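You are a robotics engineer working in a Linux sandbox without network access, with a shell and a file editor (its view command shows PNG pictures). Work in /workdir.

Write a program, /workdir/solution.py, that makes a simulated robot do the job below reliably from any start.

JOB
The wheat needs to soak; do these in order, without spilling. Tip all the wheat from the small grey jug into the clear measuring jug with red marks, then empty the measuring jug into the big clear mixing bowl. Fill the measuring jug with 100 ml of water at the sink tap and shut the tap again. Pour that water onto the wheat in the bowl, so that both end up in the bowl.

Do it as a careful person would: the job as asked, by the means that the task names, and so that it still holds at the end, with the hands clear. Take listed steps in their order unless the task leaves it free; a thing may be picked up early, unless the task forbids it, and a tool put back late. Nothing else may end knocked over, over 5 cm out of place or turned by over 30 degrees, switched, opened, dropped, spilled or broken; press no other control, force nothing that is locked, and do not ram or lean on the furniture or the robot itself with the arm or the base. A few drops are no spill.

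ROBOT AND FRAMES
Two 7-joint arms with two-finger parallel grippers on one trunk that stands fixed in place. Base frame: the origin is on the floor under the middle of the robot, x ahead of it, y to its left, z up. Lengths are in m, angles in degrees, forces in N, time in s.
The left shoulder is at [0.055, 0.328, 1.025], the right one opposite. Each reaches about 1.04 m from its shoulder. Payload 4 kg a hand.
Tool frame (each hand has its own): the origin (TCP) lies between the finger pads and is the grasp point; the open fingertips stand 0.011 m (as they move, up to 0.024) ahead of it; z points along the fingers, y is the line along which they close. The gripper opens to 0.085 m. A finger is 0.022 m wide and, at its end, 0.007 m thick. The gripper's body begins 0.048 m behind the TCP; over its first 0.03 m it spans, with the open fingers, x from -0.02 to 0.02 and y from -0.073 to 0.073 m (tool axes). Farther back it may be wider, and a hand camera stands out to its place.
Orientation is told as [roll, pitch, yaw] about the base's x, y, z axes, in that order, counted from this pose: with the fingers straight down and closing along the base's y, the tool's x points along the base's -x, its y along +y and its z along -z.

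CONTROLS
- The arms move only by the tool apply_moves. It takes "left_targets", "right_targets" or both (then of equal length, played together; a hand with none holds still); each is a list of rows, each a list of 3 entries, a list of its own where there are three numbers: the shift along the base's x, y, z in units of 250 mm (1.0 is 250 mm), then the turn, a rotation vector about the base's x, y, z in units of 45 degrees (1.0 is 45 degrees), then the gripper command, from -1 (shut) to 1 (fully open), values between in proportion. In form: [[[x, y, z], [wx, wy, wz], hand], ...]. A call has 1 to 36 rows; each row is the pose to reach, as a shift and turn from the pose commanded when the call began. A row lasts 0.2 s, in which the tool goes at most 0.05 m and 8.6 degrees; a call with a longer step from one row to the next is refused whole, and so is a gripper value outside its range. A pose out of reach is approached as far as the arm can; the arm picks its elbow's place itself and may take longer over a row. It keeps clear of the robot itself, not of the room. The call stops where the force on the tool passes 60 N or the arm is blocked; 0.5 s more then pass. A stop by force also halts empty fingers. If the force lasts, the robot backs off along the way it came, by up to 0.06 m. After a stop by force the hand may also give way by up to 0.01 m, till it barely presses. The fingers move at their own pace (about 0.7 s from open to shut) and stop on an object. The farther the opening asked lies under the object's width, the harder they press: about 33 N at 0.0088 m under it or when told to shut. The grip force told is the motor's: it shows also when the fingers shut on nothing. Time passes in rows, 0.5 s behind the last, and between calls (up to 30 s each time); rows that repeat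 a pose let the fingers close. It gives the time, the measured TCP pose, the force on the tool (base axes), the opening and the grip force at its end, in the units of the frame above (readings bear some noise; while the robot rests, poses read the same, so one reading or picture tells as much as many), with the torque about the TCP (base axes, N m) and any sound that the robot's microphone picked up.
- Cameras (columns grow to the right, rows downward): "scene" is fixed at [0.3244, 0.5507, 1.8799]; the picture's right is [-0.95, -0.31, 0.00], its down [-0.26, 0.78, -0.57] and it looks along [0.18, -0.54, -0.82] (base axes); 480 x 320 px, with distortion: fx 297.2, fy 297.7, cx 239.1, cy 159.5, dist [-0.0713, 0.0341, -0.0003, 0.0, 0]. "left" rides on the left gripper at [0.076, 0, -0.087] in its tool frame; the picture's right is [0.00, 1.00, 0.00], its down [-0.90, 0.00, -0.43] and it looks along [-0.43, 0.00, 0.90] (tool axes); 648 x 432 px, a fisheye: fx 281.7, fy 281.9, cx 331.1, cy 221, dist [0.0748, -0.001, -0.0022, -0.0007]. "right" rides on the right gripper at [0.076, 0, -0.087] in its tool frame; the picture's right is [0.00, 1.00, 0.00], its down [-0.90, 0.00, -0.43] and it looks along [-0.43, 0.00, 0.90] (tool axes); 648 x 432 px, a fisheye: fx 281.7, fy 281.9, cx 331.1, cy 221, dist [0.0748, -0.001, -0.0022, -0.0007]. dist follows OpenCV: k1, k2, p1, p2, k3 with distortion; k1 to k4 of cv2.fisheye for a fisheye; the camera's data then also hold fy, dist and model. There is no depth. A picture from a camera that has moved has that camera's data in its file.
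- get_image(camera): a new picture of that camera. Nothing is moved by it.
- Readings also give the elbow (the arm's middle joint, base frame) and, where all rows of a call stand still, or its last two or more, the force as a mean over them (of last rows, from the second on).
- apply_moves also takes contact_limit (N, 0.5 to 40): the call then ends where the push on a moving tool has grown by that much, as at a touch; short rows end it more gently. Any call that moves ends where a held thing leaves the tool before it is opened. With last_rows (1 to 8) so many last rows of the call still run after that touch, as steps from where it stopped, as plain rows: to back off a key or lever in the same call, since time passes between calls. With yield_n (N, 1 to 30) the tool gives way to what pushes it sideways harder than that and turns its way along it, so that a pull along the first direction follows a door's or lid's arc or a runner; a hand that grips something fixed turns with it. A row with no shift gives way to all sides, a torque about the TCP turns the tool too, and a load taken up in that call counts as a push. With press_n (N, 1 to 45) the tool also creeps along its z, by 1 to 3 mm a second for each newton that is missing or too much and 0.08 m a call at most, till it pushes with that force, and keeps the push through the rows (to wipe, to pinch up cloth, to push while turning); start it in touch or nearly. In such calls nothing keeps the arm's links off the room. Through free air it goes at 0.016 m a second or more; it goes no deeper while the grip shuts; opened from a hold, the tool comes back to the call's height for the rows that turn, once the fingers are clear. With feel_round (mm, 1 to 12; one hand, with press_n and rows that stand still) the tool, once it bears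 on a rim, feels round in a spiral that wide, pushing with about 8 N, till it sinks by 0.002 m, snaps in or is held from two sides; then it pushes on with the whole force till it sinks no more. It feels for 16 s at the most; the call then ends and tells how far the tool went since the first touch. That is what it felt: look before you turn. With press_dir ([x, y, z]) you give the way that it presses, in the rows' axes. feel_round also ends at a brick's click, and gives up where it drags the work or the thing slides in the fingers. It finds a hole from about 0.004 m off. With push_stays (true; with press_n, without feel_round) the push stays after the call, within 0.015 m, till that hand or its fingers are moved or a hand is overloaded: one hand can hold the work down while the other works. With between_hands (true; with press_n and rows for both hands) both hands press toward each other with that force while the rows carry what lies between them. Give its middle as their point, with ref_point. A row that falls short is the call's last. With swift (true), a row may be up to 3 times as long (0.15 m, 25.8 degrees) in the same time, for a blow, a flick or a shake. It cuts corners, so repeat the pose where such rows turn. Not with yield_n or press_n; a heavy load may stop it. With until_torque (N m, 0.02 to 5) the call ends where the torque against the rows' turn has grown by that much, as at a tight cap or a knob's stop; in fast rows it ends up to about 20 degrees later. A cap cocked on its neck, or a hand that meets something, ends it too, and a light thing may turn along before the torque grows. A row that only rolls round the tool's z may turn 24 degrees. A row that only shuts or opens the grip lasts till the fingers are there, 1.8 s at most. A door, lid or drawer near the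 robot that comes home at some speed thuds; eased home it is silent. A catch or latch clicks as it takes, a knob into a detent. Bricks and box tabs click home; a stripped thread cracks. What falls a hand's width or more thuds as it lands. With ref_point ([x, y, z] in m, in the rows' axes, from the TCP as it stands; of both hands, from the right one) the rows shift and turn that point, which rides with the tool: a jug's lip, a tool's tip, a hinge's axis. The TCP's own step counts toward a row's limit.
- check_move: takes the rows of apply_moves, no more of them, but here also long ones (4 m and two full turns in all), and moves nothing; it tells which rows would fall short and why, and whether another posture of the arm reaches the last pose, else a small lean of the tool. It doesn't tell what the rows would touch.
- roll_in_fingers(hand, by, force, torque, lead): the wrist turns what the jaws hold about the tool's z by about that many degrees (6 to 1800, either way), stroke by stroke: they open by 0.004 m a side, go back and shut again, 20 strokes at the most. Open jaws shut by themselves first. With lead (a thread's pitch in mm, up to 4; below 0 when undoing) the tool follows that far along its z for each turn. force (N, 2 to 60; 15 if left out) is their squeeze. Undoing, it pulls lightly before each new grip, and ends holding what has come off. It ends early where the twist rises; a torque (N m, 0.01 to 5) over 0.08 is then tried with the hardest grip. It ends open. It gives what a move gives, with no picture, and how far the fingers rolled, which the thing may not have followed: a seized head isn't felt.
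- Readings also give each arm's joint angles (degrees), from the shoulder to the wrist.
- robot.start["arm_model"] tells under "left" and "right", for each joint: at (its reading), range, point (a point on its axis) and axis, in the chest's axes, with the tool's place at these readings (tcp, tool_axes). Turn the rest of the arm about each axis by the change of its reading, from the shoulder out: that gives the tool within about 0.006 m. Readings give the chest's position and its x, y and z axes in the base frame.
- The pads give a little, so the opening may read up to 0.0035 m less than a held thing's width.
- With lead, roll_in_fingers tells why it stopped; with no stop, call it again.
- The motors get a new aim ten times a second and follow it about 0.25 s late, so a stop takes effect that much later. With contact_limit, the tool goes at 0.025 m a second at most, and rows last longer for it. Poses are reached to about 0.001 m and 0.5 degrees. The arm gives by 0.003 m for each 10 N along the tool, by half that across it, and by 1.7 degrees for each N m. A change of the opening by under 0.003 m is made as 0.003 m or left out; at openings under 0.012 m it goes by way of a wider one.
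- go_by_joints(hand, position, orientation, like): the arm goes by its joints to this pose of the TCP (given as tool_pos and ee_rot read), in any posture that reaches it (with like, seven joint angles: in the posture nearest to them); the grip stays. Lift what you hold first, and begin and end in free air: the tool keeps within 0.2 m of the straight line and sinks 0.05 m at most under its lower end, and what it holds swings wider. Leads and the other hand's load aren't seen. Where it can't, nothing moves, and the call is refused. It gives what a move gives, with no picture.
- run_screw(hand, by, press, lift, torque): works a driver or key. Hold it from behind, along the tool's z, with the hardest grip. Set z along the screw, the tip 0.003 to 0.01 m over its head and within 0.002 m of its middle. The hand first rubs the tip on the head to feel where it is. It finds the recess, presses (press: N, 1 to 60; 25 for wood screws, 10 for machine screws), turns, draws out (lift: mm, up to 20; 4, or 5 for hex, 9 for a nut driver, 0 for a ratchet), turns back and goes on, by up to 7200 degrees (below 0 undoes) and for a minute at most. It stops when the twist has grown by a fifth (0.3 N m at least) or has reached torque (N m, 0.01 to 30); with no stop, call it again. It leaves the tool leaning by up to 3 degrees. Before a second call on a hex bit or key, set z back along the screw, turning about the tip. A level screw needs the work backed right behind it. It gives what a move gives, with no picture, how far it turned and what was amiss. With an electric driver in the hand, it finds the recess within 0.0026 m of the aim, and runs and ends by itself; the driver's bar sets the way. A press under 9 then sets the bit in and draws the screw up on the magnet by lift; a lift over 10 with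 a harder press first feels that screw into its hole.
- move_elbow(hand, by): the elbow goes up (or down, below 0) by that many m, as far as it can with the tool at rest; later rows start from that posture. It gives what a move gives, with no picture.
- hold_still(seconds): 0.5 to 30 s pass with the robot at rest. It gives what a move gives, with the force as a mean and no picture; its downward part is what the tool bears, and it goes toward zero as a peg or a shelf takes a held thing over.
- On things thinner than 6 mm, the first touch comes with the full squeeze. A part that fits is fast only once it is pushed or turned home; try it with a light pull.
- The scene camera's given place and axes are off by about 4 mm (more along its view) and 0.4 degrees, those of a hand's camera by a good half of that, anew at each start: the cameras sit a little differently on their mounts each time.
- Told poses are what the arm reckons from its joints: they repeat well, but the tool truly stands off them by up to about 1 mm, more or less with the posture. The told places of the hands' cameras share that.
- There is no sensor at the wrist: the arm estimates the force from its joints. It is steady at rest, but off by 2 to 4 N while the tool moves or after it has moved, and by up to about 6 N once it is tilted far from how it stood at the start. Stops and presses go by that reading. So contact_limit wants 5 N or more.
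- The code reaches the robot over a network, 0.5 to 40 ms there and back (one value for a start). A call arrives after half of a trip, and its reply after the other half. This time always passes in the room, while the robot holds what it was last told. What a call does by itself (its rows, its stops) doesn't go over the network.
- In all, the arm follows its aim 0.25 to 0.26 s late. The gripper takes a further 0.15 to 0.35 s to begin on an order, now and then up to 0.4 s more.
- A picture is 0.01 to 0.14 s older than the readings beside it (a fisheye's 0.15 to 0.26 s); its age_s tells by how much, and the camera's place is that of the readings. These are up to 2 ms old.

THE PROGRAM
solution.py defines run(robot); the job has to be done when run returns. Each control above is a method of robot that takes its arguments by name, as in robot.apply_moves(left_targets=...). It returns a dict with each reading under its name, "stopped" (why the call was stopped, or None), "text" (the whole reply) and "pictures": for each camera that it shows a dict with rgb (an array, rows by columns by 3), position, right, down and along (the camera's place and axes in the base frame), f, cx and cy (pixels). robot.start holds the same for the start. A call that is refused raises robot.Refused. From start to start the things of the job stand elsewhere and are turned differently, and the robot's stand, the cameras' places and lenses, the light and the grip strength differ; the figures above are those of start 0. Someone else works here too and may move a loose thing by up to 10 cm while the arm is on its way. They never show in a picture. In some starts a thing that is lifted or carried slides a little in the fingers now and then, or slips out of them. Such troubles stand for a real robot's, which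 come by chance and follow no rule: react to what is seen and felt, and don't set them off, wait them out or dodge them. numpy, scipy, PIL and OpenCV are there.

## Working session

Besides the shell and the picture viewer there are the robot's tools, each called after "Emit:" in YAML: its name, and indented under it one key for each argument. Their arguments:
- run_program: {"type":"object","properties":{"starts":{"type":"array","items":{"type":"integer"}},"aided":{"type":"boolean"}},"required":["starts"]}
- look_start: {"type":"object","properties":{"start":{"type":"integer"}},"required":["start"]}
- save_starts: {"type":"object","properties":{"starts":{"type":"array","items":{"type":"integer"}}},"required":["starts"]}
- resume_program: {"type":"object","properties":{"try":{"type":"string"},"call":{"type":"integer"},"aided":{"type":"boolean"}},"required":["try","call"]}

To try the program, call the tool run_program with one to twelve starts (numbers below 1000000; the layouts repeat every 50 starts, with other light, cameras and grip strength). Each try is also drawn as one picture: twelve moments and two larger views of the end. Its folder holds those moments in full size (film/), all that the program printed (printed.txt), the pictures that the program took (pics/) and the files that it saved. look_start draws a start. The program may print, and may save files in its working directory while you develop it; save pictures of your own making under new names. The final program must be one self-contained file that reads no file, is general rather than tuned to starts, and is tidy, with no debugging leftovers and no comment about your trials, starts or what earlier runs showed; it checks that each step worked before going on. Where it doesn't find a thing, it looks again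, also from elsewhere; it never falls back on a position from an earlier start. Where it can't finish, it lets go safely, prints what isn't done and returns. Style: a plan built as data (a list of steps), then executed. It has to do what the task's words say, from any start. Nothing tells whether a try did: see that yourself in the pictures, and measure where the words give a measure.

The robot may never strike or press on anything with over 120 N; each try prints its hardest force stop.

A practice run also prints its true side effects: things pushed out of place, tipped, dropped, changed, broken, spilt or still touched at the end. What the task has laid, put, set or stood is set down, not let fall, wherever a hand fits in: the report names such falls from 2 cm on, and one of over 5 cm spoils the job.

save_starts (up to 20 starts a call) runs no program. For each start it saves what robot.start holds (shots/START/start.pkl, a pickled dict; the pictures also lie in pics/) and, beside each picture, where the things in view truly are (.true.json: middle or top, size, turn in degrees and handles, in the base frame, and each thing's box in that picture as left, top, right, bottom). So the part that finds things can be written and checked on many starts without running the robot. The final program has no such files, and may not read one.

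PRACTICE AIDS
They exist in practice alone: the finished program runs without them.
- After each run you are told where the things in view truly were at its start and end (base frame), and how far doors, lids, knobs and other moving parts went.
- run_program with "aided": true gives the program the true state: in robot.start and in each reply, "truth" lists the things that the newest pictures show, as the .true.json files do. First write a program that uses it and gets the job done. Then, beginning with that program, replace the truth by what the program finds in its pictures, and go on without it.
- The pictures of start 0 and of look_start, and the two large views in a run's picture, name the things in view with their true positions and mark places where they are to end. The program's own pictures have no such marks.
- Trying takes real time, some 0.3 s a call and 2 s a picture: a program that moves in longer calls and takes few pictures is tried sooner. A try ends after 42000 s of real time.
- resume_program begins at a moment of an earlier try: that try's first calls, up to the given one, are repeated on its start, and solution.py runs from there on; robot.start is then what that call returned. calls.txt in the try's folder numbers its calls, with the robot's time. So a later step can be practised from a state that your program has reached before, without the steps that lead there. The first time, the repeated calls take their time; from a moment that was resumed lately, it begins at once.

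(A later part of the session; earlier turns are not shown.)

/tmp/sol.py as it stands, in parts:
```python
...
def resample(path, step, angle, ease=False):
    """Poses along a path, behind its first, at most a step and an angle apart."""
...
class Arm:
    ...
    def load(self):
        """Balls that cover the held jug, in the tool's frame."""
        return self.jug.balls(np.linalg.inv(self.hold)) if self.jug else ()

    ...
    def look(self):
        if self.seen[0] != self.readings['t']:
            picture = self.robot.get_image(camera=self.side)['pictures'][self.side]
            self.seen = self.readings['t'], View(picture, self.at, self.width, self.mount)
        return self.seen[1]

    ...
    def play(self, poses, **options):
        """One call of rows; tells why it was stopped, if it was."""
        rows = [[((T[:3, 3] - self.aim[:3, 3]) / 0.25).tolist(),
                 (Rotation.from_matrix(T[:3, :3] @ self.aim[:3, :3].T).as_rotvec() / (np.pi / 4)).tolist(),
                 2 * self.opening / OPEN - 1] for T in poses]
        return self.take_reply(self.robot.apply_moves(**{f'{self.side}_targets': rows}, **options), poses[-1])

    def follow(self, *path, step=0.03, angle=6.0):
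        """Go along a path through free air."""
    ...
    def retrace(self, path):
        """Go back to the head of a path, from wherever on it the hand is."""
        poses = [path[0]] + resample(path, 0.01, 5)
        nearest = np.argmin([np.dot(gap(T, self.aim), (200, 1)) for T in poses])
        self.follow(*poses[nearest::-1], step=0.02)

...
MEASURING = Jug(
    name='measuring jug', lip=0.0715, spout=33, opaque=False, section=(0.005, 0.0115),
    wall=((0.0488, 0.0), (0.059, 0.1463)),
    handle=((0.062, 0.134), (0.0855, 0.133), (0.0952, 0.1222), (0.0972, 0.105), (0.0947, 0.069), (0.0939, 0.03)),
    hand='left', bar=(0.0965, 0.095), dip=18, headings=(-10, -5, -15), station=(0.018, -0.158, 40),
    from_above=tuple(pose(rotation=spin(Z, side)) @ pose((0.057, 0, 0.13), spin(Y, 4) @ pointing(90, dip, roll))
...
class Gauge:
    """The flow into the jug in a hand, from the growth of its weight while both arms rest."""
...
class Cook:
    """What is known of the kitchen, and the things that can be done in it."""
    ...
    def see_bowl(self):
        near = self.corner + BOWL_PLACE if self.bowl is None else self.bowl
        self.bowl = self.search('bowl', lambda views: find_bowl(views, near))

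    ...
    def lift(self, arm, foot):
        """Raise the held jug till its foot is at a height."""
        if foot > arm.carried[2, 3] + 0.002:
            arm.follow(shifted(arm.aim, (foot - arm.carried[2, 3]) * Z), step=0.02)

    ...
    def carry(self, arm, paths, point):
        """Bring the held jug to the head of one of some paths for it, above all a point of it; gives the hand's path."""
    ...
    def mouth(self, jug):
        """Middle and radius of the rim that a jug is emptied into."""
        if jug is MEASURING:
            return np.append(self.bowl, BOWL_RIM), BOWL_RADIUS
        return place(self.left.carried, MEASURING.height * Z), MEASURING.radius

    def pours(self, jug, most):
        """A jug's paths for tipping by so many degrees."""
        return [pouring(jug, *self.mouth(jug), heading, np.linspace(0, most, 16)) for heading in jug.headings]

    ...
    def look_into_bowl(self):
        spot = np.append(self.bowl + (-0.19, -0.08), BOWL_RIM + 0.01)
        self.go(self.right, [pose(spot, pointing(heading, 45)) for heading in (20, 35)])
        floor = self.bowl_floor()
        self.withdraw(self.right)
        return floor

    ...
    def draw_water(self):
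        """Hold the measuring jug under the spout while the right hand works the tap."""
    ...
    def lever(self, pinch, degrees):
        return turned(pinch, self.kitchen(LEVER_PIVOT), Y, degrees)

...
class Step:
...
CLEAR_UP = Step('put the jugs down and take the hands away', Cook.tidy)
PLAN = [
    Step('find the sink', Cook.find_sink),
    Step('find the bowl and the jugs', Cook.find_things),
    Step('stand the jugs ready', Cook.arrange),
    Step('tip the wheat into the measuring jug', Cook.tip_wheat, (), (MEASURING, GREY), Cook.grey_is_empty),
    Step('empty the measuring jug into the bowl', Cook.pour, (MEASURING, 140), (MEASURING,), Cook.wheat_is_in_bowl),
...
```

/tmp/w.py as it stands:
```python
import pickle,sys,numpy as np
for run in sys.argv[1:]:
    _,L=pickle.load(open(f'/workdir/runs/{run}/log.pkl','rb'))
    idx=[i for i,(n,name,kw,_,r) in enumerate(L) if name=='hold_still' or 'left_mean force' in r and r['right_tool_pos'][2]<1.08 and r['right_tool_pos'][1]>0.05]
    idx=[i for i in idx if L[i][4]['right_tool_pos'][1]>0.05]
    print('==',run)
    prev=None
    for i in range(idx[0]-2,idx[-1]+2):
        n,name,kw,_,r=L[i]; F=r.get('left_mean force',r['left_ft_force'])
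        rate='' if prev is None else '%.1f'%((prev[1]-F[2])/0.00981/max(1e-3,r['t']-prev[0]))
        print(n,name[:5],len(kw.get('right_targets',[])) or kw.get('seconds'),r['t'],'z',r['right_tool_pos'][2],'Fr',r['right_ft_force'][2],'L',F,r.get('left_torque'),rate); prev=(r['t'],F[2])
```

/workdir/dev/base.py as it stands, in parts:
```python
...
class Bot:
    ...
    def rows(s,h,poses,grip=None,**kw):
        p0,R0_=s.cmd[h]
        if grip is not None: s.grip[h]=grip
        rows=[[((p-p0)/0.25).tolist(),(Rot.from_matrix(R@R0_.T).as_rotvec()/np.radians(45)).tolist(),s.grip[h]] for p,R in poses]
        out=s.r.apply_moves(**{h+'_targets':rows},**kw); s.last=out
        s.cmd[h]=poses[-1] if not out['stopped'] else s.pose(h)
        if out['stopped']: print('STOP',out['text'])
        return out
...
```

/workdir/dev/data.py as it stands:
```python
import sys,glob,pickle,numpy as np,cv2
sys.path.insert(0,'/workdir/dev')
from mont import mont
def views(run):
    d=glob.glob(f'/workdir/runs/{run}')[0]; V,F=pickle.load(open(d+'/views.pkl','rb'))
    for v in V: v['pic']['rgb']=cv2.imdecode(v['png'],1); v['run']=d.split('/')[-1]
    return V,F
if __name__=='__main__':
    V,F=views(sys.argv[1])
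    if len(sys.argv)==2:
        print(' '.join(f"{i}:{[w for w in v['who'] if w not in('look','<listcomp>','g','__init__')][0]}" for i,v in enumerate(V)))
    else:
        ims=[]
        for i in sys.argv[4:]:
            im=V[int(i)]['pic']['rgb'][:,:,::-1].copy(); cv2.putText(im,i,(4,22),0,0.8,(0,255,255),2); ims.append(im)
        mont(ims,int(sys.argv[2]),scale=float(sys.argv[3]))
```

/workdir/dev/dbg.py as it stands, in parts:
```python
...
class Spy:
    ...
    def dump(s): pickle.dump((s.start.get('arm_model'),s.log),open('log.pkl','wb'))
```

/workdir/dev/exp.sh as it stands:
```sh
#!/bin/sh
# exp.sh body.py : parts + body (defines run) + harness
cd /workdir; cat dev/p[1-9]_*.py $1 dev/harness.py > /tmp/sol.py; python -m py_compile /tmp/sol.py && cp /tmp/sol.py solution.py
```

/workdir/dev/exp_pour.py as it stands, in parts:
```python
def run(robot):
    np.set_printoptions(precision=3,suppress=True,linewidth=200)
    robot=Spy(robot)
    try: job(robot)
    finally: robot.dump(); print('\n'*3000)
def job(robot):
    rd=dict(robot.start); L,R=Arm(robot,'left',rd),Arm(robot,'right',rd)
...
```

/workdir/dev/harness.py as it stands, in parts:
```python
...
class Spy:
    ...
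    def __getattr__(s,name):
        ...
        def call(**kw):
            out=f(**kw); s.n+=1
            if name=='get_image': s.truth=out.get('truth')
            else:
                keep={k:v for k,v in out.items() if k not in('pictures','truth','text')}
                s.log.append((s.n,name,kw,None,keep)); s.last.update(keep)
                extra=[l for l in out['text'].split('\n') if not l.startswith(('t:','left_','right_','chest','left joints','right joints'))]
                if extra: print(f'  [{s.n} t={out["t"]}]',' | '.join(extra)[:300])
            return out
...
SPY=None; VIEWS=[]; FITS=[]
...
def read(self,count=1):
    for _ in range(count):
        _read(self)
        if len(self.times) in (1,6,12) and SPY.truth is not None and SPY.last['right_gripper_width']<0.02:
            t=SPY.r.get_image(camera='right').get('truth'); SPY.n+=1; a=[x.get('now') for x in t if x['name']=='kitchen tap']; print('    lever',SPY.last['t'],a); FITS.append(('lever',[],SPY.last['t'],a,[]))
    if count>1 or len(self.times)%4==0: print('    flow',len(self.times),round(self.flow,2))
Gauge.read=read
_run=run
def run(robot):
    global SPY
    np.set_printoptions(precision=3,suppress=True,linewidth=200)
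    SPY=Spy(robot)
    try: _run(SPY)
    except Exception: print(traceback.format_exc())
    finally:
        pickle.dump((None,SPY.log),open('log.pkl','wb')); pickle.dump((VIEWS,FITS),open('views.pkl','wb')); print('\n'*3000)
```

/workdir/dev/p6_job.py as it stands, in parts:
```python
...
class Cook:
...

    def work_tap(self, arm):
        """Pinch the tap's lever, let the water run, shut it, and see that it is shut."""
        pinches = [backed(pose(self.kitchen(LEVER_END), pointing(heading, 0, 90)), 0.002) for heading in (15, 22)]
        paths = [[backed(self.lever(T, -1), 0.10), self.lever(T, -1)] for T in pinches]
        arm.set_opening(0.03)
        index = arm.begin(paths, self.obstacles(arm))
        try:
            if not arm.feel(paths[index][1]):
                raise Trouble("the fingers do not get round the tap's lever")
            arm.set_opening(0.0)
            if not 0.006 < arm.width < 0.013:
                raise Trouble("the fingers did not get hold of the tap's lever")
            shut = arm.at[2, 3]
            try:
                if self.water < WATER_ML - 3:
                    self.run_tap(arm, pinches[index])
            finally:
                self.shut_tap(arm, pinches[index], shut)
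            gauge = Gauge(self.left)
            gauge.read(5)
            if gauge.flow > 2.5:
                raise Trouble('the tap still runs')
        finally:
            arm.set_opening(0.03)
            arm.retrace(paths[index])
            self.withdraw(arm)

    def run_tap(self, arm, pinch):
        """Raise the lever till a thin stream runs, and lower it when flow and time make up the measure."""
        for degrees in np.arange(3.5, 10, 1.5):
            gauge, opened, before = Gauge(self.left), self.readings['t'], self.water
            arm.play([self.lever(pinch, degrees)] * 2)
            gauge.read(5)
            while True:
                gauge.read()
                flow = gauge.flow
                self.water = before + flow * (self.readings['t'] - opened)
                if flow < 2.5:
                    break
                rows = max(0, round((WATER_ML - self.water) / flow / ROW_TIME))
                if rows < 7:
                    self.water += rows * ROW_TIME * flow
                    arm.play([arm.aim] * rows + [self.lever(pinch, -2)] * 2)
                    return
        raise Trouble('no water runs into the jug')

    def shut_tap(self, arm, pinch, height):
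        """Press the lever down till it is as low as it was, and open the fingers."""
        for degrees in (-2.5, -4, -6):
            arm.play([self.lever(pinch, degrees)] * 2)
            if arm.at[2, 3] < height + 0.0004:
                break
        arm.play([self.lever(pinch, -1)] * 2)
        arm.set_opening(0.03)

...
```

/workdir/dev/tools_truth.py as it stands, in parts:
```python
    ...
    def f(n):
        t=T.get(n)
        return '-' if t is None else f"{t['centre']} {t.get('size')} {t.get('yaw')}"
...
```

```bash
cd /workdir; python /tmp/w.py 013_start2 013_start11 014_start0 014_start1 014_start19 014_start25 | awk '{ if ($1=="==") print; else print $1,$2,$3,$4,$6,$8,$10,$11,$12,$NF}' | tr -d '[],' | cut -c1-130; cat dev/scale.py
```

```text
== 013_start2
102 go_by None 220.3 1.0547 1.4 1.0 -0.3 -2.6 -0.19
104 apply 12 223.2 1.0549 1.2 1.2 -0.9 -2.4 -7.0
105 apply 5 225.1 1.0548 1.2 1.09 -0.78 -2.28 -6.4
106 hold_ 0.5 226.1 1.0548 1.1 1.08 -0.74 -2.29 1.0
107 apply 2 227.1 1.0644 -4.3 0.8 -0.6 -2.4 11.2
108 hold_ 0.5 228.1 1.0652 -4.5 1.06 -0.75 -2.43 3.1
109 hold_ 0.5 229.1 1.0653 -4.3 1.06 -0.75 -2.54 11.2
110 hold_ 0.5 230.1 1.0653 -4.1 1.08 -0.76 -2.55 1.0
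111 hold_ 0.5 231.1 1.0653 -3.8 1.08 -0.77 -2.64 9.2
112 hold_ 0.5 232.1 1.0654 -3.7 1.05 -0.79 -2.73 9.2
113 hold_ 0.5 233.1 1.0654 -3.6 1.05 -0.79 -2.79 6.1
114 hold_ 0.5 234.1 1.0655 -3.3 1.07 -0.77 -2.88 9.2
115 hold_ 0.5 235.1 1.0655 -3.2 1.06 -0.77 -2.99 11.2
116 hold_ 0.5 236.1 1.0655 -3.0 1.05 -0.81 -3.11 12.2
117 hold_ 0.5 237.1 1.0656 -2.9 1.02 -0.82 -3.22 11.2
118 apply 3 238.2 1.0491 9.1 1.0 -0.7 -3.2 -1.9
119 apply 2 239.1 1.049 9.1 1.01 -0.82 -3.35 17.0
120 apply 2 240.0 1.0488 12.8 1.0 -0.9 -3.4 5.7
121 apply 2 240.9 1.0527 3.0 0.9 -0.9 -3.4 0.0
122 apply 5 242.8 1.0532 1.3 0.9 -0.69 -3.27 -7.0
123 hold_ 0.5 243.8 1.0532 1.2 0.89 -0.68 -3.24 -3.1
124 hold_ 0.5 244.8 1.0532 1.2 0.88 -0.67 -3.24 0.0
125 hold_ 0.5 245.9 1.0532 1.3 0.86 -0.67 -3.24 0.0
126 hold_ 0.5 246.9 1.0532 1.2 0.86 -0.65 -3.26 2.0
127 hold_ 0.5 247.9 1.0532 1.3 0.87 -0.65 -3.26 0.0
128 apply 10 250.5 1.0547 1.2 0.9 -0.9 -3.3 1.6
== 013_start11
100 go_by None 223.2 1.0546 -2.0 -4.0 -1.2 -0.9 0.16
102 apply 12 226.1 1.0547 -1.9 -4.0 -1.1 -0.8 -3.5
103 apply 5 228.0 1.0545 -1.8 -3.96 -1.11 -0.81 0.5
104 hold_ 0.5 229.0 1.0546 -1.9 -3.97 -1.14 -0.8 -1.0
105 apply 2 229.9 1.0611 -7.4 -4.0 -1.2 -0.8 0.0
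106 hold_ 0.5 230.9 1.0617 -7.3 -3.95 -1.16 -0.82 2.0
107 hold_ 0.5 231.9 1.0617 -7.4 -3.93 -1.15 -0.85 3.1
108 hold_ 0.5 233.0 1.0618 -7.3 -3.94 -1.15 -0.87 1.9
109 hold_ 0.5 234.0 1.0618 -7.5 -3.97 -1.17 -0.9 3.1
110 apply 2 234.9 1.0627 -6.4 -4.0 -1.2 -1.0 11.3
111 hold_ 0.5 235.9 1.0633 -6.5 -4.01 -1.2 -1.0 0.0
112 hold_ 0.5 236.9 1.0633 -6.5 -4.02 -1.21 -1.05 5.1
113 hold_ 0.5 237.9 1.0634 -6.5 -4.01 -1.24 -1.05 0.0
114 hold_ 0.5 238.9 1.0635 -6.4 -4.03 -1.26 -1.02 -3.1
115 apply 2 239.8 1.0643 -6.7 -4.0 -1.3 -1.1 9.1
116 hold_ 0.5 240.9 1.0644 -6.6 -4.01 -1.25 -1.16 5.6
117 hold_ 0.5 241.9 1.0645 -6.6 -4.01 -1.26 -1.21 5.1
118 hold_ 0.5 242.9 1.0646 -6.6 -4.03 -1.26 -1.26 5.1
119 hold_ 0.5 243.9 1.0648 -6.5 -4.02 -1.28 -1.32 6.1
120 hold_ 0.5 244.9 1.0648 -6.5 -4.0 -1.27 -1.37 5.1
121 hold_ 0.5 245.9 1.0648 -6.5 -4.0 -1.25 -1.45 8.2
122 hold_ 0.5 246.9 1.0649 -6.5 -3.99 -1.24 -1.52 7.1
123 hold_ 0.5 247.9 1.0649 -6.6 -3.97 -1.27 -1.58 6.1
124 hold_ 0.5 249.0 1.065 -6.5 -3.95 -1.27 -1.66 7.4
125 hold_ 0.5 250.0 1.065 -6.4 -3.95 -1.25 -1.75 9.2
126 hold_ 0.5 251.0 1.0651 -6.5 -3.94 -1.27 -1.82 7.1
127 apply 4 252.3 1.0497 1.8 -3.9 -1.4 -2.0 14.1
128 apply 2 253.2 1.0496 2.0 -3.91 -1.44 -2.03 3.4
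129 apply 2 254.1 1.0492 5.0 -3.9 -1.4 -2.0 -3.4
130 apply 2 255.2 1.0534 -2.8 -4.0 -1.4 -2.0 0.0
131 apply 5 257.1 1.0529 -3.2 -3.95 -1.4 -2.04 2.1
132 hold_ 0.5 258.1 1.0529 -3.1 -3.97 -1.39 -2.04 0.0
133 hold_ 0.5 259.1 1.0529 -3.1 -3.98 -1.37 -2.07 3.1
134 hold_ 0.5 260.1 1.0529 -3.1 -3.96 -1.36 -2.1 3.1
135 hold_ 0.5 261.1 1.0529 -3.2 -3.97 -1.36 -2.08 -2.0
136 hold_ 0.5 262.1 1.0529 -3.0 -4.0 -1.36 -2.08 0.0
137 apply 10 264.7 1.055 -1.4 -4.0 -1.4 -1.9 -7.1
== 014_start0
112 go_by None 246.3 1.0542 -1.3 1.8 1.1 -4.5 -0.05
114 apply 12 249.3 1.0545 -2.0 2.0 1.2 -4.6 3.4
115 apply 5 251.2 1.0554 -1.7 1.88 1.13 -4.54 -3.2
116 hold_ 0.5 252.2 1.0554 -1.7 1.88 1.13 -4.54 0.0
117 apply 2 253.2 1.0639 -9.2 1.9 1.0 -4.7 16.3
118 hold_ 0.5 254.2 1.0654 -9.3 1.93 0.96 -4.8 10.2
119 hold_ 0.5 255.2 1.0655 -9.0 1.94 0.97 -4.93 13.3
120 hold_ 0.5 256.2 1.0656 -8.8 1.95 0.95 -4.94 1.0
121 hold_ 0.5 257.3 1.0656 -8.6 1.95 0.94 -5.02 7.4
122 hold_ 0.5 258.3 1.0656 -8.4 1.96 0.93 -5.09 7.1
123 hold_ 0.5 259.3 1.0657 -8.3 1.96 0.93 -5.18 9.2
124 hold_ 0.5 260.3 1.0657 -8.2 1.96 0.91 -5.27 9.2
125 hold_ 0.5 261.4 1.0657 -8.0 1.98 0.91 -5.35 7.4
126 hold_ 0.5 262.4 1.0658 -7.8 1.97 0.92 -5.44 9.2
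127 hold_ 0.5 263.4 1.0658 -7.7 1.95 0.91 -5.52 8.2
128 hold_ 0.5 264.4 1.0658 -7.5 1.94 0.93 -5.59 7.1
129 apply 5 265.9 1.0506 4.3 1.4 1.7 -5.3 -19.7
130 apply 2 266.9 1.0506 4.3 1.48 1.7 -5.3 0.0
131 apply 2 267.8 1.0503 7.4 1.5 1.8 -5.3 0.0
132 apply 2 268.8 1.0524 -1.3 1.5 1.8 -5.3 0.0
133 apply 5 270.7 1.0533 -0.9 1.46 1.7 -5.3 0.0
134 hold_ 0.5 271.7 1.0533 -1.0 1.46 1.68 -5.29 -1.0
135 hold_ 0.5 272.7 1.0533 -0.9 1.45 1.68 -5.3 1.0
136 hold_ 0.5 273.8 1.0533 -0.9 1.44 1.7 -5.3 0.0
137 hold_ 0.5 274.8 1.0533 -0.9 1.44 1.69 -5.31 1.0
138 hold_ 0.5 275.8 1.0533 -0.8 1.44 1.68 -5.31 0.0
139 apply 10 278.3 1.055 -2.1 1.4 1.7 -5.0 -12.6
== 014_start1
129 go_by None 277.6 1.0546 1.0 -2.9 -0.7 -0.2 0.41
131 apply 12 280.5 1.0556 1.7 -2.8 -0.8 -0.2 0.0
132 apply 5 282.4 1.0549 2.1 -2.85 -0.8 -0.22 1.1
133 hold_ 0.5 283.4 1.0549 2.1 -2.87 -0.8 -0.21 -1.0
134 apply 2 284.3 1.0637 -3.6 -2.8 -0.9 -0.2 -1.1
135 hold_ 0.5 285.3 1.0649 -3.5 -2.86 -0.81 -0.26 6.1
136 hold_ 0.5 286.3 1.065 -3.2 -2.88 -0.84 -0.38 12.2
137 hold_ 0.5 287.3 1.065 -3.0 -2.88 -0.84 -0.41 3.1
138 hold_ 0.5 288.3 1.0651 -2.7 -1.19 -1.33 -2.05 167.2
139 hold_ 0.5 289.3 1.0651 -2.5 -0.88 -1.47 -2.54 49.9
140 hold_ 0.5 290.3 1.0652 -2.4 -0.88 -1.49 -2.66 12.2
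141 hold_ 0.5 291.4 1.0652 -2.3 -0.89 -1.47 -2.77 10.2
142 hold_ 0.5 292.4 1.0652 -2.1 -0.89 -1.49 -2.87 10.2
143 hold_ 0.5 293.4 1.0653 -1.9 -0.88 -1.49 -2.97 10.2
144 apply 4 294.7 1.0488 8.0 -0.9 -1.3 -3.1 10.2
145 apply 2 295.6 1.0488 8.0 -0.86 -1.45 -3.14 4.5
146 apply 2 296.5 1.0485 12.0 -0.9 -1.4 -3.1 -4.5
147 apply 2 297.4 1.0525 0.7 -0.8 -1.4 -3.2 11.3
148 apply 5 299.3 1.0525 0.7 -0.89 -1.47 -3.15 -2.7
149 hold_ 0.5 300.3 1.0525 0.8 -0.9 -1.47 -3.13 -2.0
150 hold_ 0.5 301.3 1.0525 0.8 -0.89 -1.48 -3.14 1.0
151 hold_ 0.5 302.3 1.0525 0.7 -0.87 -1.47 -3.13 -1.0
152 hold_ 0.5 303.3 1.0525 0.7 -0.87 -1.47 -3.12 -1.0
153 hold_ 0.5 304.3 1.0525 0.8 -0.88 -1.47 -3.12 0.0
154 apply 10 306.8 1.0551 2.5 -0.7 -1.1 -3.1 -0.8
== 014_start19
104 go_by None 235.3 1.0542 -0.5 -1.0 -1.2 -1.1 0.49
106 apply 12 239.2 1.0544 -0.5 -0.6 -1.0 -1.0 -2.6
107 apply 5 241.8 1.0543 -0.6 -0.73 -0.9 -1.04 1.6
108 hold_ 0.5 242.9 1.0543 -0.5 -0.73 -0.9 -1.03 -0.9
109 apply 2 243.8 1.0639 -6.4 -0.7 -1.0 -0.9 -14.7
110 hold_ 0.5 244.8 1.065 -6.5 -0.7 -0.88 -1.08 18.3
111 hold_ 0.5 245.8 1.0651 -6.4 -0.73 -0.9 -1.17 9.2
112 hold_ 0.5 246.9 1.0651 -6.2 -0.74 -0.87 -1.2 2.8
113 hold_ 0.5 247.9 1.0651 -6.0 -0.72 -0.9 -1.29 9.2
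114 hold_ 0.5 248.9 1.0652 -5.8 -0.35 -1.79 -2.15 87.7
115 hold_ 0.5 249.9 1.0652 -5.7 -0.36 -1.78 -2.25 10.2
116 hold_ 0.5 251.0 1.0652 -5.5 -0.35 -1.82 -2.3 4.6
117 hold_ 0.5 252.0 1.0653 -5.4 -0.34 -1.8 -2.4 10.2
118 hold_ 0.5 253.0 1.0653 -5.3 -0.34 -1.8 -2.43 3.1
119 hold_ 0.5 254.1 1.0653 -5.2 -0.34 -1.8 -2.54 10.2
120 hold_ 0.5 255.1 1.0654 -5.1 -0.35 -1.77 -2.61 7.1
121 hold_ 0.5 256.1 1.0654 -4.9 -0.36 -1.76 -2.72 11.2
122 apply 2 257.0 1.0498 4.3 0.0 -1.9 -2.7 -2.3
123 apply 2 258.0 1.0498 4.4 -0.08 -1.93 -2.84 14.3
124 apply 2 258.9 1.0493 8.1 -0.1 -2.1 -2.5 -38.5
125 apply 2 259.8 1.0526 -0.3 -0.2 -1.9 -2.7 22.7
126 apply 5 261.8 1.0534 -0.7 -0.21 -1.84 -2.72 1.0
127 hold_ 0.5 262.8 1.0534 -0.6 -0.18 -1.83 -2.71 -1.0
128 hold_ 0.5 263.8 1.0534 -0.6 -0.16 -1.83 -2.72 1.0
129 hold_ 0.5 264.8 1.0534 -0.7 -0.14 -1.81 -2.74 2.0
130 hold_ 0.5 265.9 1.0534 -0.7 -0.14 -1.8 -2.73 -0.9
131 hold_ 0.5 266.9 1.0534 -0.7 -0.15 -1.8 -2.69 -4.1
132 apply 10 269.4 1.0552 -1.0 0.3 -1.8 -2.2 -20.0
== 014_start25
105 go_by None 233.8 1.0546 1.1 -1.7 -1.9 -2.8 0.7
107 apply 12 236.7 1.0549 -1.4 -1.7 -2.5 -2.6 -7.0
108 apply 5 238.7 1.0554 0.2 -1.79 -2.48 -2.55 -2.5
109 hold_ 0.5 239.7 1.0553 0.2 -1.8 -2.46 -2.55 0.0
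110 apply 2 240.6 1.0641 -6.5 -1.8 -2.5 -2.5 -5.7
111 hold_ 0.5 241.6 1.0653 -5.5 -1.81 -2.43 -2.6 10.2
112 hold_ 0.5 242.6 1.0653 -5.3 -1.82 -2.43 -2.69 9.2
113 hold_ 0.5 243.6 1.0654 -5.1 -1.81 -2.43 -2.74 5.1
114 hold_ 0.5 244.6 1.0654 -4.8 -1.81 -2.43 -2.79 5.1
115 hold_ 0.5 245.6 1.0655 -4.6 -1.81 -2.44 -2.84 5.1
116 hold_ 0.5 246.6 1.0655 -4.4 -1.82 -2.45 -2.91 7.1
117 hold_ 0.5 247.6 1.0655 -4.2 -1.83 -2.44 -2.99 8.2
118 hold_ 0.5 248.6 1.0656 -4.2 -1.62 -2.56 -3.0 1.0
119 hold_ 0.5 249.6 1.0656 -3.9 -1.35 -2.72 -3.01 1.0
120 hold_ 0.5 250.7 1.0656 -3.8 -1.37 -2.73 -3.08 6.5
121 hold_ 0.5 251.7 1.0657 -3.4 -1.38 -2.74 -3.15 7.1
122 hold_ 0.5 252.7 1.0657 -3.3 -1.38 -2.75 -3.24 9.2
123 hold_ 0.5 253.7 1.0657 -3.3 -1.37 -2.75 -3.31 7.1
124 apply 4 255.0 1.0504 8.9 -1.1 -2.9 -3.1 -16.5
125 apply 2 255.9 1.0503 8.8 -1.17 -2.86 -3.13 3.4
126 apply 2 256.8 1.0501 12.3 -1.2 -2.8 -3.1 -3.4
127 apply 2 257.7 1.0525 -0.2 -1.2 -2.9 -3.2 11.3
128 apply 5 259.6 1.0528 -0.2 -1.17 -2.84 -3.09 -5.9
129 hold_ 0.5 260.6 1.0529 -0.1 -1.16 -2.83 -3.08 -1.0
130 hold_ 0.5 261.6 1.0529 -0.1 -1.15 -2.85 -3.08 0.0
131 hold_ 0.5 262.6 1.0529 -0.3 -1.15 -2.85 -3.08 0.0
132 hold_ 0.5 263.6 1.0529 -0.3 -1.15 -2.86 -3.09 1.0
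133 hold_ 0.5 264.7 1.0529 -0.4 -1.13 -2.84 -3.08 -0.9
134 apply 10 267.2 1.0552 -0.7 -1.1 -2.9 -2.8 -11.4
import sys; sys.path.insert(0,'/workdir/dev')
from data import *; from cam import View,plane
ims=[]
for run in sorted(glob.glob(f'/workdir/runs/{sys.argv[1]}')):
    try: V,F=views(run.split('/')[-1])
    except Exception: continue
    S=[v for v in V if 'scale' in v.get('tag','')] or V[-1:]
    b=[t for v in V for t in (v['truth'] or []) if t['name']=='weighing bowl']
    c=np.array(b[0]['centre'][:2]) if b else np.array([f for f in F if f[0]=='bowl'][0][2])
    for v in S:
        im=plane(View(v['pic']),[c[0]-0.09,c[1]-0.01,0.926],[0.14,-0.99,0],[0.99,0.14,0],(-0.045,0.035),(-0.03,0.01),res=0.0005,grid=0.7,gain=1.2)
        cv2.putText(im,run.split('_')[-1],(2,12),0,0.45,(0,255,255),1); ims.append(im)
mont(ims,8)
```

```bash
cd /workdir; OMP_NUM_THREADS=1 python dev/scale.py '01[3468]_*'; ls runs | grep -E '^01[3468]'; python - <<'E'
import pickle
V,F=pickle.load(open('/workdir/runs/018_start4/views.pkl','rb'))
for t in V[-3]['truth']+V[30]['truth']:
    if 'jug' in t['name'] or 'bowl' in t['name'] or 'tap' in t['name'] or 'scale' in t['name'] or 'water' in t['name'] or 'wheat' in t['name']: print(t)
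E
```

```text
013_start11
013_start2
014_start0
014_start1
014_start19
014_start25
014_start30
014_start6
016_start0
016_start1
016_start30
016_start6
018_start0
018_start12
018_start28
018_start30
018_start4
018_start6
{'name': 'wheat cup', 'centre': [0.483, -0.349, 0.941], 'size': [0.123, 0.072, 0.076], 'yaw': -40.0, 'tilt': 0, 'foot_top_z': [0.903, 0.979]}
{'name': 'measuring jug', 'centre': [0.775, 0.004, 1.165], 'size': [0.173, 0.12, 0.145], 'yaw': 83.0, 'tilt': 5, 'foot_top_z': [1.086, 1.244], 'handles': [[0.786, 0.084, 1.173]]}
{'name': 'weighing bowl', 'centre': [0.76, -0.1, 0.996], 'size': [0.23, 0.23, 0.13], 'yaw': -90.0, 'tilt': 0, 'foot_top_z': [0.931, 1.061]}
{'name': 'kitchen tap', 'centre': [0.877, 0.21, 1.041], 'handles': [[0.815, 0.21, 1.056]], 'moves': 'turns', 'axis': [0.0, 1.0, 0.0], 'pivot': [0.9, 0.21, 1.03], 'now': -0.0, 'shut_open': [0.0, 28.0]}
{'name': 'kitchen scale', 'centre': [0.749, -0.102, 0.917], 'size': [0.184, 0.207, 0.028], 'yaw': -82.0, 'tilt': 0, 'foot_top_z': [0.903, 0.931]}
{'name': 'kitchen tap spout', 'centre': [0.825, 0.255, 1.009], 'handles': [[0.774, 0.29, 1.032]], 'moves': 'turns', 'axis': [0.0, 0.0, 1.0], 'pivot': [0.89, 0.21, 0.905], 'now': 0.0, 'shut_open': [-15.0, 55.0]}
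{'name': 'wheat cup', 'centre': [0.483, -0.349, 0.941], 'size': [0.123, 0.072, 0.076], 'yaw': -40.0, 'tilt': 0, 'foot_top_z': [0.903, 0.979]}
{'name': 'measuring jug', 'centre': [0.777, 0.004, 1.165], 'size': [0.173, 0.12, 0.145], 'yaw': 84.0, 'tilt': 1, 'foot_top_z': [1.091, 1.238], 'handles': [[0.786, 0.083, 1.173]]}
{'name': 'weighing bowl', 'centre': [0.76, -0.1, 0.996], 'size': [0.23, 0.23, 0.13], 'yaw': -90.0, 'tilt': 0, 'foot_top_z': [0.931, 1.061]}
{'name': 'kitchen tap', 'centre': [0.877, 0.21, 1.041], 'handles': [[0.815, 0.21, 1.056]], 'moves': 'turns', 'axis': [0.0, 1.0, 0.0], 'pivot': [0.9, 0.21, 1.03], 'now': -0.0, 'shut_open': [0.0, 28.0]}
{'name': 'kitchen tap spout', 'centre': [0.825, 0.255, 1.009], 'handles': [[0.774, 0.29, 1.032]], 'moves': 'turns', 'axis': [0.0, 0.0, 1.0], 'pivot': [0.89, 0.21, 0.905], 'now': 0.0, 'shut_open': [-15.0, 55.0]}
{'name': 'kitchen scale', 'centre': [0.749, -0.102, 0.917], 'size': [0.184, 0.207, 0.028], 'yaw': -82.0, 'tilt': 0, 'foot_top_z': [0.903, 0.931]}
```

View /tmp/a.png

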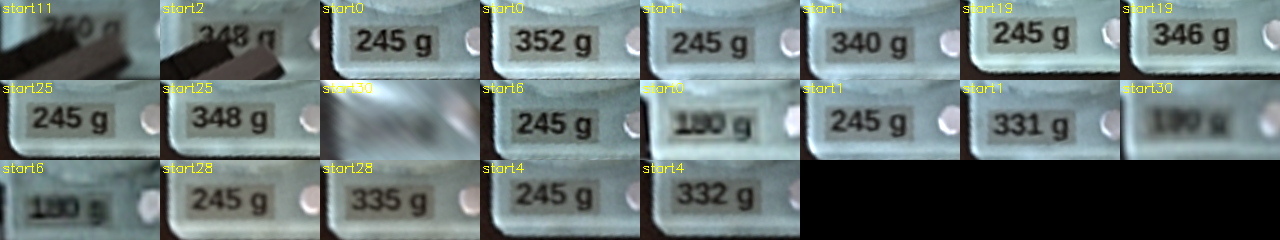

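```bash
cd /workdir; python - <<'E'
s=open('dev/harness.py').read()
s=s.replace("""            out=f(**kw); s.n+=1
""","""            t0=time.time(); s.busy=(s.n+1,name,len(kw.get('left_targets') or kw.get('right_targets') or []),t0); before=s.last['t']
            out=f(**kw); s.n+=1
            with open('wall.txt','a') as w: w.write('%s n=%d %s rows=%d t=%.1f dt=%.1f wall=%.0f\\n'%(time.strftime('%H:%M:%S'),s.n,name,s.busy[2],before,out.get('t',before)-before,time.time()-t0))
""")
s=s.replace("""    SPY=Spy(robot)
""","""    SPY=Spy(robot); SPY.busy=None
    import threading
    def beat():
        while True:
            time.sleep(15)
            if SPY.busy: open('beat.txt','w').write('%s %s waited %.0f\\n'%(time.strftime('%H:%M:%S'),SPY.busy[:3],time.time()-SPY.busy[3]))
    threading.Thread(target=beat,daemon=True).start()
""")
s=s.replace("""_run=run
""","""def dump():
    pickle.dump((None,SPY.log),open('log.pkl','wb')); pickle.dump((VIEWS,FITS),open('views.pkl','wb'))
_carry_out=Cook.carry_out
def carry_out(self,step):
    try: return _carry_out(self,step)
    finally: dump()
Cook.carry_out=carry_out
_run=run
""")
s=s.replace("""        pickle.dump((None,SPY.log),open('log.pkl','wb')); pickle.dump((VIEWS,FITS),open('views.pkl','wb')); print('\\n'*3000)""","""        dump(); print('\\n'*3000)""")
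open('dev/harness.py','w').write(s)
E
cat > dev/exp_cal.py <<'E'

import os
START=int(os.getcwd().split('start')[-1]) if 'start' in os.getcwd() else int(os.environ.get('START',4))
FILLS={4:[(3.5,15),None,(3.5,4),(7,6)],1:[(7,6),(7,1),(3.5,15)],28:[(5,10),(12,3),(5,3)]}
class Cal(Cook):
    def run_tap(self,arm,pinch):
        degrees,count=self.fill
        Gauge(self.left).read(2); self.left.look()
        arm.play([self.lever(pinch,degrees)]*2)
        Gauge(self.left).read(count)
        arm.play([self.lever(pinch,-2)]*2)
        Gauge(self.left).read(2); self.left.look(); self.right.look()
    def fill_up(self,fill):
        self.fill=fill; self.draw_water()
    def see(self):
        self.left.look(); self.look_into_bowl()
def short_pour(self,jug,most):
    arm=self.arms[jug.hand]
    self.lift(arm,self.mouth(jug)[0][2]+0.03)
    for _ in range(3):
        aimed_at=self.mouth(jug)[0]
        path=self.carry(arm,self.pours(jug,most),(-jug.lip,0,jug.height))
        if jug is MEASURING: self.see_bowl()
        if np.linalg.norm(self.mouth(jug)[0]-aimed_at)<0.015: break
    steep=round(60/most*len(path))
    try:
        arm.follow(*path[:steep])
        poses=resample([arm.aim,*path[steep:]],0.03,2.5)
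        for part in np.array_split(poses,-(-len(poses)//7)): arm.play(part)
        arm.play([path[-1]]*3)
        back=resample([arm.aim,*path[::-1]],0.03,7)
        for part in np.array_split(back,-(-len(back)//7)): arm.play(part)
    finally:
        if arm.jug: arm.retrace(path)
_job=run
def run(robot):
    if START not in FILLS:
        if START!=12: PLAN[6]=Step(PLAN[6].what,short_pour,(MEASURING,125),(MEASURING,),Cook.water_is_in_bowl)
        return _job(robot)
    cook=Cal(robot); plan=PLAN[:3]
    for fill in FILLS[START]:
        if fill: plan.append(Step(f'fill {fill}',Cal.fill_up,(fill,),(MEASURING,)))
        plan.append(Step('pour',Cook.pour,(MEASURING,125 if fill else 145),(MEASURING,),Cal.see))
    for step in plan+[CLEAR_UP]:
        if not cook.carry_out(step): return
        print('done:',step.what)
E
dev/exp.sh dev/exp_cal.py; cat dev/fake.py | head -90
```

```text
"""kinematics-only stand-in robot, for testing the planning offline: fake.py [-v] [-m] [-s] N..  (-m: a mover, -s: slides; seeds by N)"""
import sys,pickle,io,contextlib,glob,time
sys.path.insert(0,'/workdir/dev')
from tools_truth import things
src=''.join(open(f).read() for f in sorted(glob.glob('/workdir/dev/p[1-9]_*.py')))
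G={'__name__':'__main__'}; exec(compile(src,'sol','exec'),G); globals().update({k:v for k,v in G.items() if not k.startswith('__')})
class Fake:
    class Refused(Exception): pass
    def __init__(s,n,mover=False,slides=False):
        s.rng=np.random.default_rng(n); n%=50; s.notes=[]
        s.start=pickle.load(open(f'/workdir/shots/{n}/start.pkl','rb')); s.T=things(n); s.t=0
        s.C={k:Chain(s.start['arm_model'][k],np.array(s.start['chest position'])) for k in ('left','right')}
        s.q={k:np.radians(s.start[k+'_joint angles']) for k in s.C}; s.aim={k:s.fk(k) for k in s.C}; s.w={k:0.085 for k in s.C}
        s.P={}
        for j,(nm,o) in {GREY:('wheat cup',0.023),MEASURING:('measuring jug',0.0147)}.items():
            t=s.T[nm]; c=np.array(t['centre'])-o*bearing(t['yaw']); s.P[j]=standing(c[0],c[1],t['yaw'])
        s.bowl=np.array(s.T['weighing bowl']['centre'][:2]); s.held={}; s.water=0; s.flow=0; s.swung=0; s.pinched=False
        s.move_at=s.rng.choice([1,3,4,6,7,9]) if mover else -1; s.confirms=0; s.slides=slides
    def fk(s,k): return s.C[k].forward(s.q[k][None])[0][0]
    def confirm(s,j,v,near):
        s.confirms+=1
        if s.confirms==s.move_at and j not in [h[0] for h in s.held.values()]:
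            c=s.bowl-BOWL_PLACE; o=[k for k in s.P if k is not j][0]
            for _ in range(200):
                T=shifted(s.P[j],s.rng.uniform(0.06,0.1)*bearing(s.rng.uniform(0,360))); b=j.balls(shifted(T,0.015*Z)); x,y=T[:2,3]-c
                if x>-0.088+j.wall[0][0] and -0.46<y<0.0 and (Obstacles(c,[(*s.bowl,BOWL_RADIUS,COUNTER,BOWL_RIM)],o.balls(s.P[o])).distance(b[:,:3])-b[:,3]).min()>0.008:
                    s.P[j]=T; s.notes.append(f'moved {j.name} at {s.confirms} to {x:.3f},{y:.3f},{yaw_of(T):.0f}'); break
        T=standing(*s.P[j][:2,3],yaw_of(s.P[j])); return T if gap(T,near)[0]<0.025 else None
    def hold(s,j,v,tool):
        k=j.hand
        if s.slides and s.P[j][2,3]>0.95 and s.rng.random()<0.3 and not getattr(s,'slid'+k,0):
            setattr(s,'slid'+k,1); a=s.rng.choice([-1,1])*s.rng.uniform(10,21); d=s.rng.uniform(-0.012,0.012,3)*(1,0,0.6)
            s.held[k]=(j,pose(d,spin(Y,a))@s.held[k][1]); s.notes.append(f'slid {j.name} {a:.0f} t={s.t:.0f}')
        return np.linalg.inv(s.held[k][1])
    def reply(s,stopped=None):
        o=dict(stopped=stopped,t=s.t,text='')
        for k in s.C:
            T=s.fk(k); o[k+'_tool_pos']=T[:3,3]; o[k+'_ee_rot']=Rotation.from_matrix(T[:3,:3]@FINGERS_DOWN).as_euler('xyz',True)
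            o[k+'_joint angles']=np.degrees(s.q[k]); o[k+'_gripper_width']=s.w[k]; o[k+'_mean force']=o[k+'_ft_force']=[0,0,-s.water*0.00981]
            if k in s.held: s.P[s.held[k][0]]=T@s.held[k][1]
        return o
    def apply_moves(s,**kw):
        k='left' if 'left_targets' in kw else 'right'; A=s.aim[k]; prev=A; assert 1<=len(kw[k+'_targets'])<=36; stopped=None
        for p,w,g in kw[k+'_targets']:
            T=pose(A[:3,3]+np.array(p)*0.25,Rotation.from_rotvec(np.array(w)*np.pi/4).as_matrix()@A[:3,:3]); d,a=gap(prev,T); assert d<=0.05 and a<=8.6,(d,a); prev=T
            s.q[k]=s.C[k].solve(s.q[k][None],T,6)[0][0]; s.t+=0.2; s.water+=0.2*s.flow
            if k=='right' and s.pinched: s.flow=6 if T[2,3]>1.057 else 0
            if 'contact_limit' in kw and k in s.held and (T@s.held[k][1])[2,3]<COUNTER: stopped='touch'; break
        s.aim[k]=s.fk(k) if stopped else T; s.t+=0.5; s.water+=0.5*s.flow
        if g>-0.99:
            s.w[k]=(g+1)/2*0.085; s.pinched&=k=='left'
            if k in s.held: j=s.held.pop(k)[0]; s.P[j]=standing(*s.P[j][:2,3],yaw_of(s.P[j]))
        elif k=='right' and T[2,3]>1.045 and k not in s.held: s.pinched=True; s.w[k]=0.0087
        elif k not in s.held:
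            j=min([j for j in s.P if j not in [h[0] for h in s.held.values()]],key=lambda j:np.linalg.norm(s.P[j][:2,3]-T[:2,3])); s.held[k]=(j,np.linalg.inv(T)@s.P[j]); s.w[k]=0.071 if s.w[k]>0.08 else 0.01
        return s.reply(stopped)
    def go_by_joints(s,hand,position,orientation,like):
        s.swung+=np.abs(np.radians(like)-s.q[hand]).max(); s.q[hand]=np.radians(like); s.aim[hand]=s.fk(hand); s.t+=2.8; return s.reply()
    def hold_still(s,seconds): s.t+=seconds+0.5; s.water+=(seconds+0.5)*s.flow; return s.reply()
    def get_image(s,camera): return dict(pictures={camera:None})
def trial(n,verbose=False,mover=False,slides=False):
    f=Fake(n,mover,slides); looks=[]
    def brown(v,m,r):
        if r<0.03: return np.zeros(5)
        looks.append(1); return np.full(5,0.2*len(looks))
    G.update(View=lambda *a,**k:None,find_mount=lambda *a:np.zeros(3),find_corner=lambda *a:f.bowl-BOWL_PLACE,find_bowl=lambda *a:f.bowl,find_jug=lambda j,v,c:f.P[j],confirm_jug=f.confirm,find_hold=f.hold,brownness=brown)
    log=[]; old=Arm.begin; oldshift=Cook.shift; shifts=[]
    def begin(self,*a,**k):
        who=' '.join(sys._getframe(i).f_code.co_name for i in (1,2,3))
        try: r=old(self,*a,**k)
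        except NoWay: log.append(f'{self.side[0]} {who} NOWAY'); raise
        log.append(f'{self.side[0]} {who} {r} {np.degrees(self.joints).round().astype(int).tolist()}'); return r
    def shift(self,jug,goal):
        log.append(f'shift {jug.name} {(self.stands[jug][:2,3]-self.corner).round(3)} {yaw_of(self.stands[jug]):.0f} -> {(goal[:2,3]-self.corner).round(3)} {yaw_of(goal):.0f}'); oldshift(self,jug,goal); shifts.append(1)
    Arm.begin=begin; Cook.shift=shift; out=io.StringIO(); t0=time.time()
    try:
        with contextlib.redirect_stdout(out): G['run'](f)
        bad=[l for l in out.getvalue().splitlines() if not l.startswith('done')]; res=bad or 'ok'
    except Exception as e:
        import traceback; res=f'FAIL {traceback.format_exc()} after {out.getvalue().splitlines()[-1:]} {log[-1:]}'
    Arm.begin=old; Cook.shift=oldshift
    print(n,res,'t',round(f.t),'shifts',len(shifts),'noway',sum('NOWAY' in l for l in log),'swing',round(f.swung,1),'water',round(f.water),'cpu',round(time.time()-t0),*f.notes,flush=True)
    if verbose: print('\n'.join(log))
if __name__=='__main__':
    a=sys.argv[1:]
    for n in a:
        if n[0]!='-': trial(int(n),'-v' in a,'-m' in a,'-s' in a)
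```

```bash
cd /workdir; sed -i "s#^G={'__name__':'__main__'}#import os; src+=open(os.environ['BODY']).read() if 'BODY' in os.environ else ''\nG={'__name__':'__main__'}#" dev/fake.py; export OMP_NUM_THREADS=1; (START=4 BODY=dev/exp_cal.py python dev/fake.py 4 & START=0 BODY=dev/exp_cal.py python dev/fake.py 0; wait); dev/exp.sh dev/exp_cal.py
```

```text
4 FAIL Traceback (most recent call last):
  File "sol", line 1173, in work_tap
  File "sol", line 1272, in run_tap
  File "sol", line 349, in play
  File "/workdir/dev/fake.py", line 46, in apply_moves
    T=pose(A[:3,3]+np.array(p)*0.25,Rotation.from_rotvec(np.array(w)*np.pi/4).as_matrix()@A[:3,:3]); d,a=gap(prev,T); assert d<=0.05 and a<=8.6,(d,a); prev=T
                                                                                                                             ^^^^^^^^^^^^^^^^^^
AssertionError: (np.float64(0.014182384891129756), np.float64(9.0))

During handling of the above exception, another exception occurred:

Traceback (most recent call last):
  File "/workdir/dev/fake.py", line 78, in trial
    with contextlib.redirect_stdout(out): G['run'](f)
                                          ~~~~~~~~^^^
  File "sol", line 1306, in run
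  File "sol", line 1223, in carry_out
  File "sol", line 1275, in fill_up
  File "sol", line 1151, in draw_water
  File "sol", line 1175, in work_tap
  File "sol", line 1207, in shut_tap
  File "sol", line 349, in play
  File "/workdir/dev/fake.py", line 46, in apply_moves
    T=pose(A[:3,3]+np.array(p)*0.25,Rotation.from_rotvec(np.array(w)*np.pi/4).as_matrix()@A[:3,:3]); d,a=gap(prev,T); assert d<=0.05 and a<=8.6,(d,a); prev=T
                                                                                                                             ^^^^^^^^^^^^^^^^^^
AssertionError: (np.float64(0.01496853691962501), np.float64(9.500000000000002))
 after ['done: pour'] ['r begin go withdraw 0 [3, -20, -9, 93, 6, 67, -13]'] t 343 shifts 2 noway 0 swing 33.5 water 212 cpu 12
0 ok t 325 shifts 2 noway 0 swing 33.2 water 100 cpu 13
```

```bash
cd /workdir; python - <<'E'
s=open('dev/p6_job.py').read()
s=s.replace('''    def work_tap(self, arm):''','''    def turn_lever(self, arm, pinch, degrees, wait=0):
        """Turn the pinched lever briskly, after so many rows."""
        goal = self.lever(pinch, degrees)
        arm.play([arm.aim] * wait + resample([arm.aim, goal], 0.04, 8) + [goal])

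    def work_tap(self, arm):''')
s=s.replace("arm.play([self.lever(pinch, degrees)] * 2)","self.turn_lever(arm, pinch, degrees)")
s=s.replace("arm.play([arm.aim] * rows + [self.lever(pinch, -2)] * 2)","self.turn_lever(arm, pinch, -2, rows)")
s=s.replace("arm.play([self.lever(pinch, -1)] * 2)","self.turn_lever(arm, pinch, -1)")
open('dev/p6_job.py','w').write(s)
s=open('dev/exp_cal.py').read()
s=s.replace("arm.play([self.lever(pinch,degrees)]*2)","self.turn_lever(arm,pinch,degrees)").replace("arm.play([self.lever(pinch,-2)]*2)","self.turn_lever(arm,pinch,-2)")
open('dev/exp_cal.py','w').write(s)
E
export OMP_NUM_THREADS=1; (START=4 BODY=dev/exp_cal.py python dev/fake.py 4 & START=28 BODY=dev/exp_cal.py python dev/fake.py 28; wait); dev/exp.sh dev/exp_cal.py
```

```text
4 ok t 406 shifts 2 noway 0 swing 39.4 water 167 cpu 18
28 ok t 436 shifts 4 noway 9 swing 43.8 water 115 cpu 31
```

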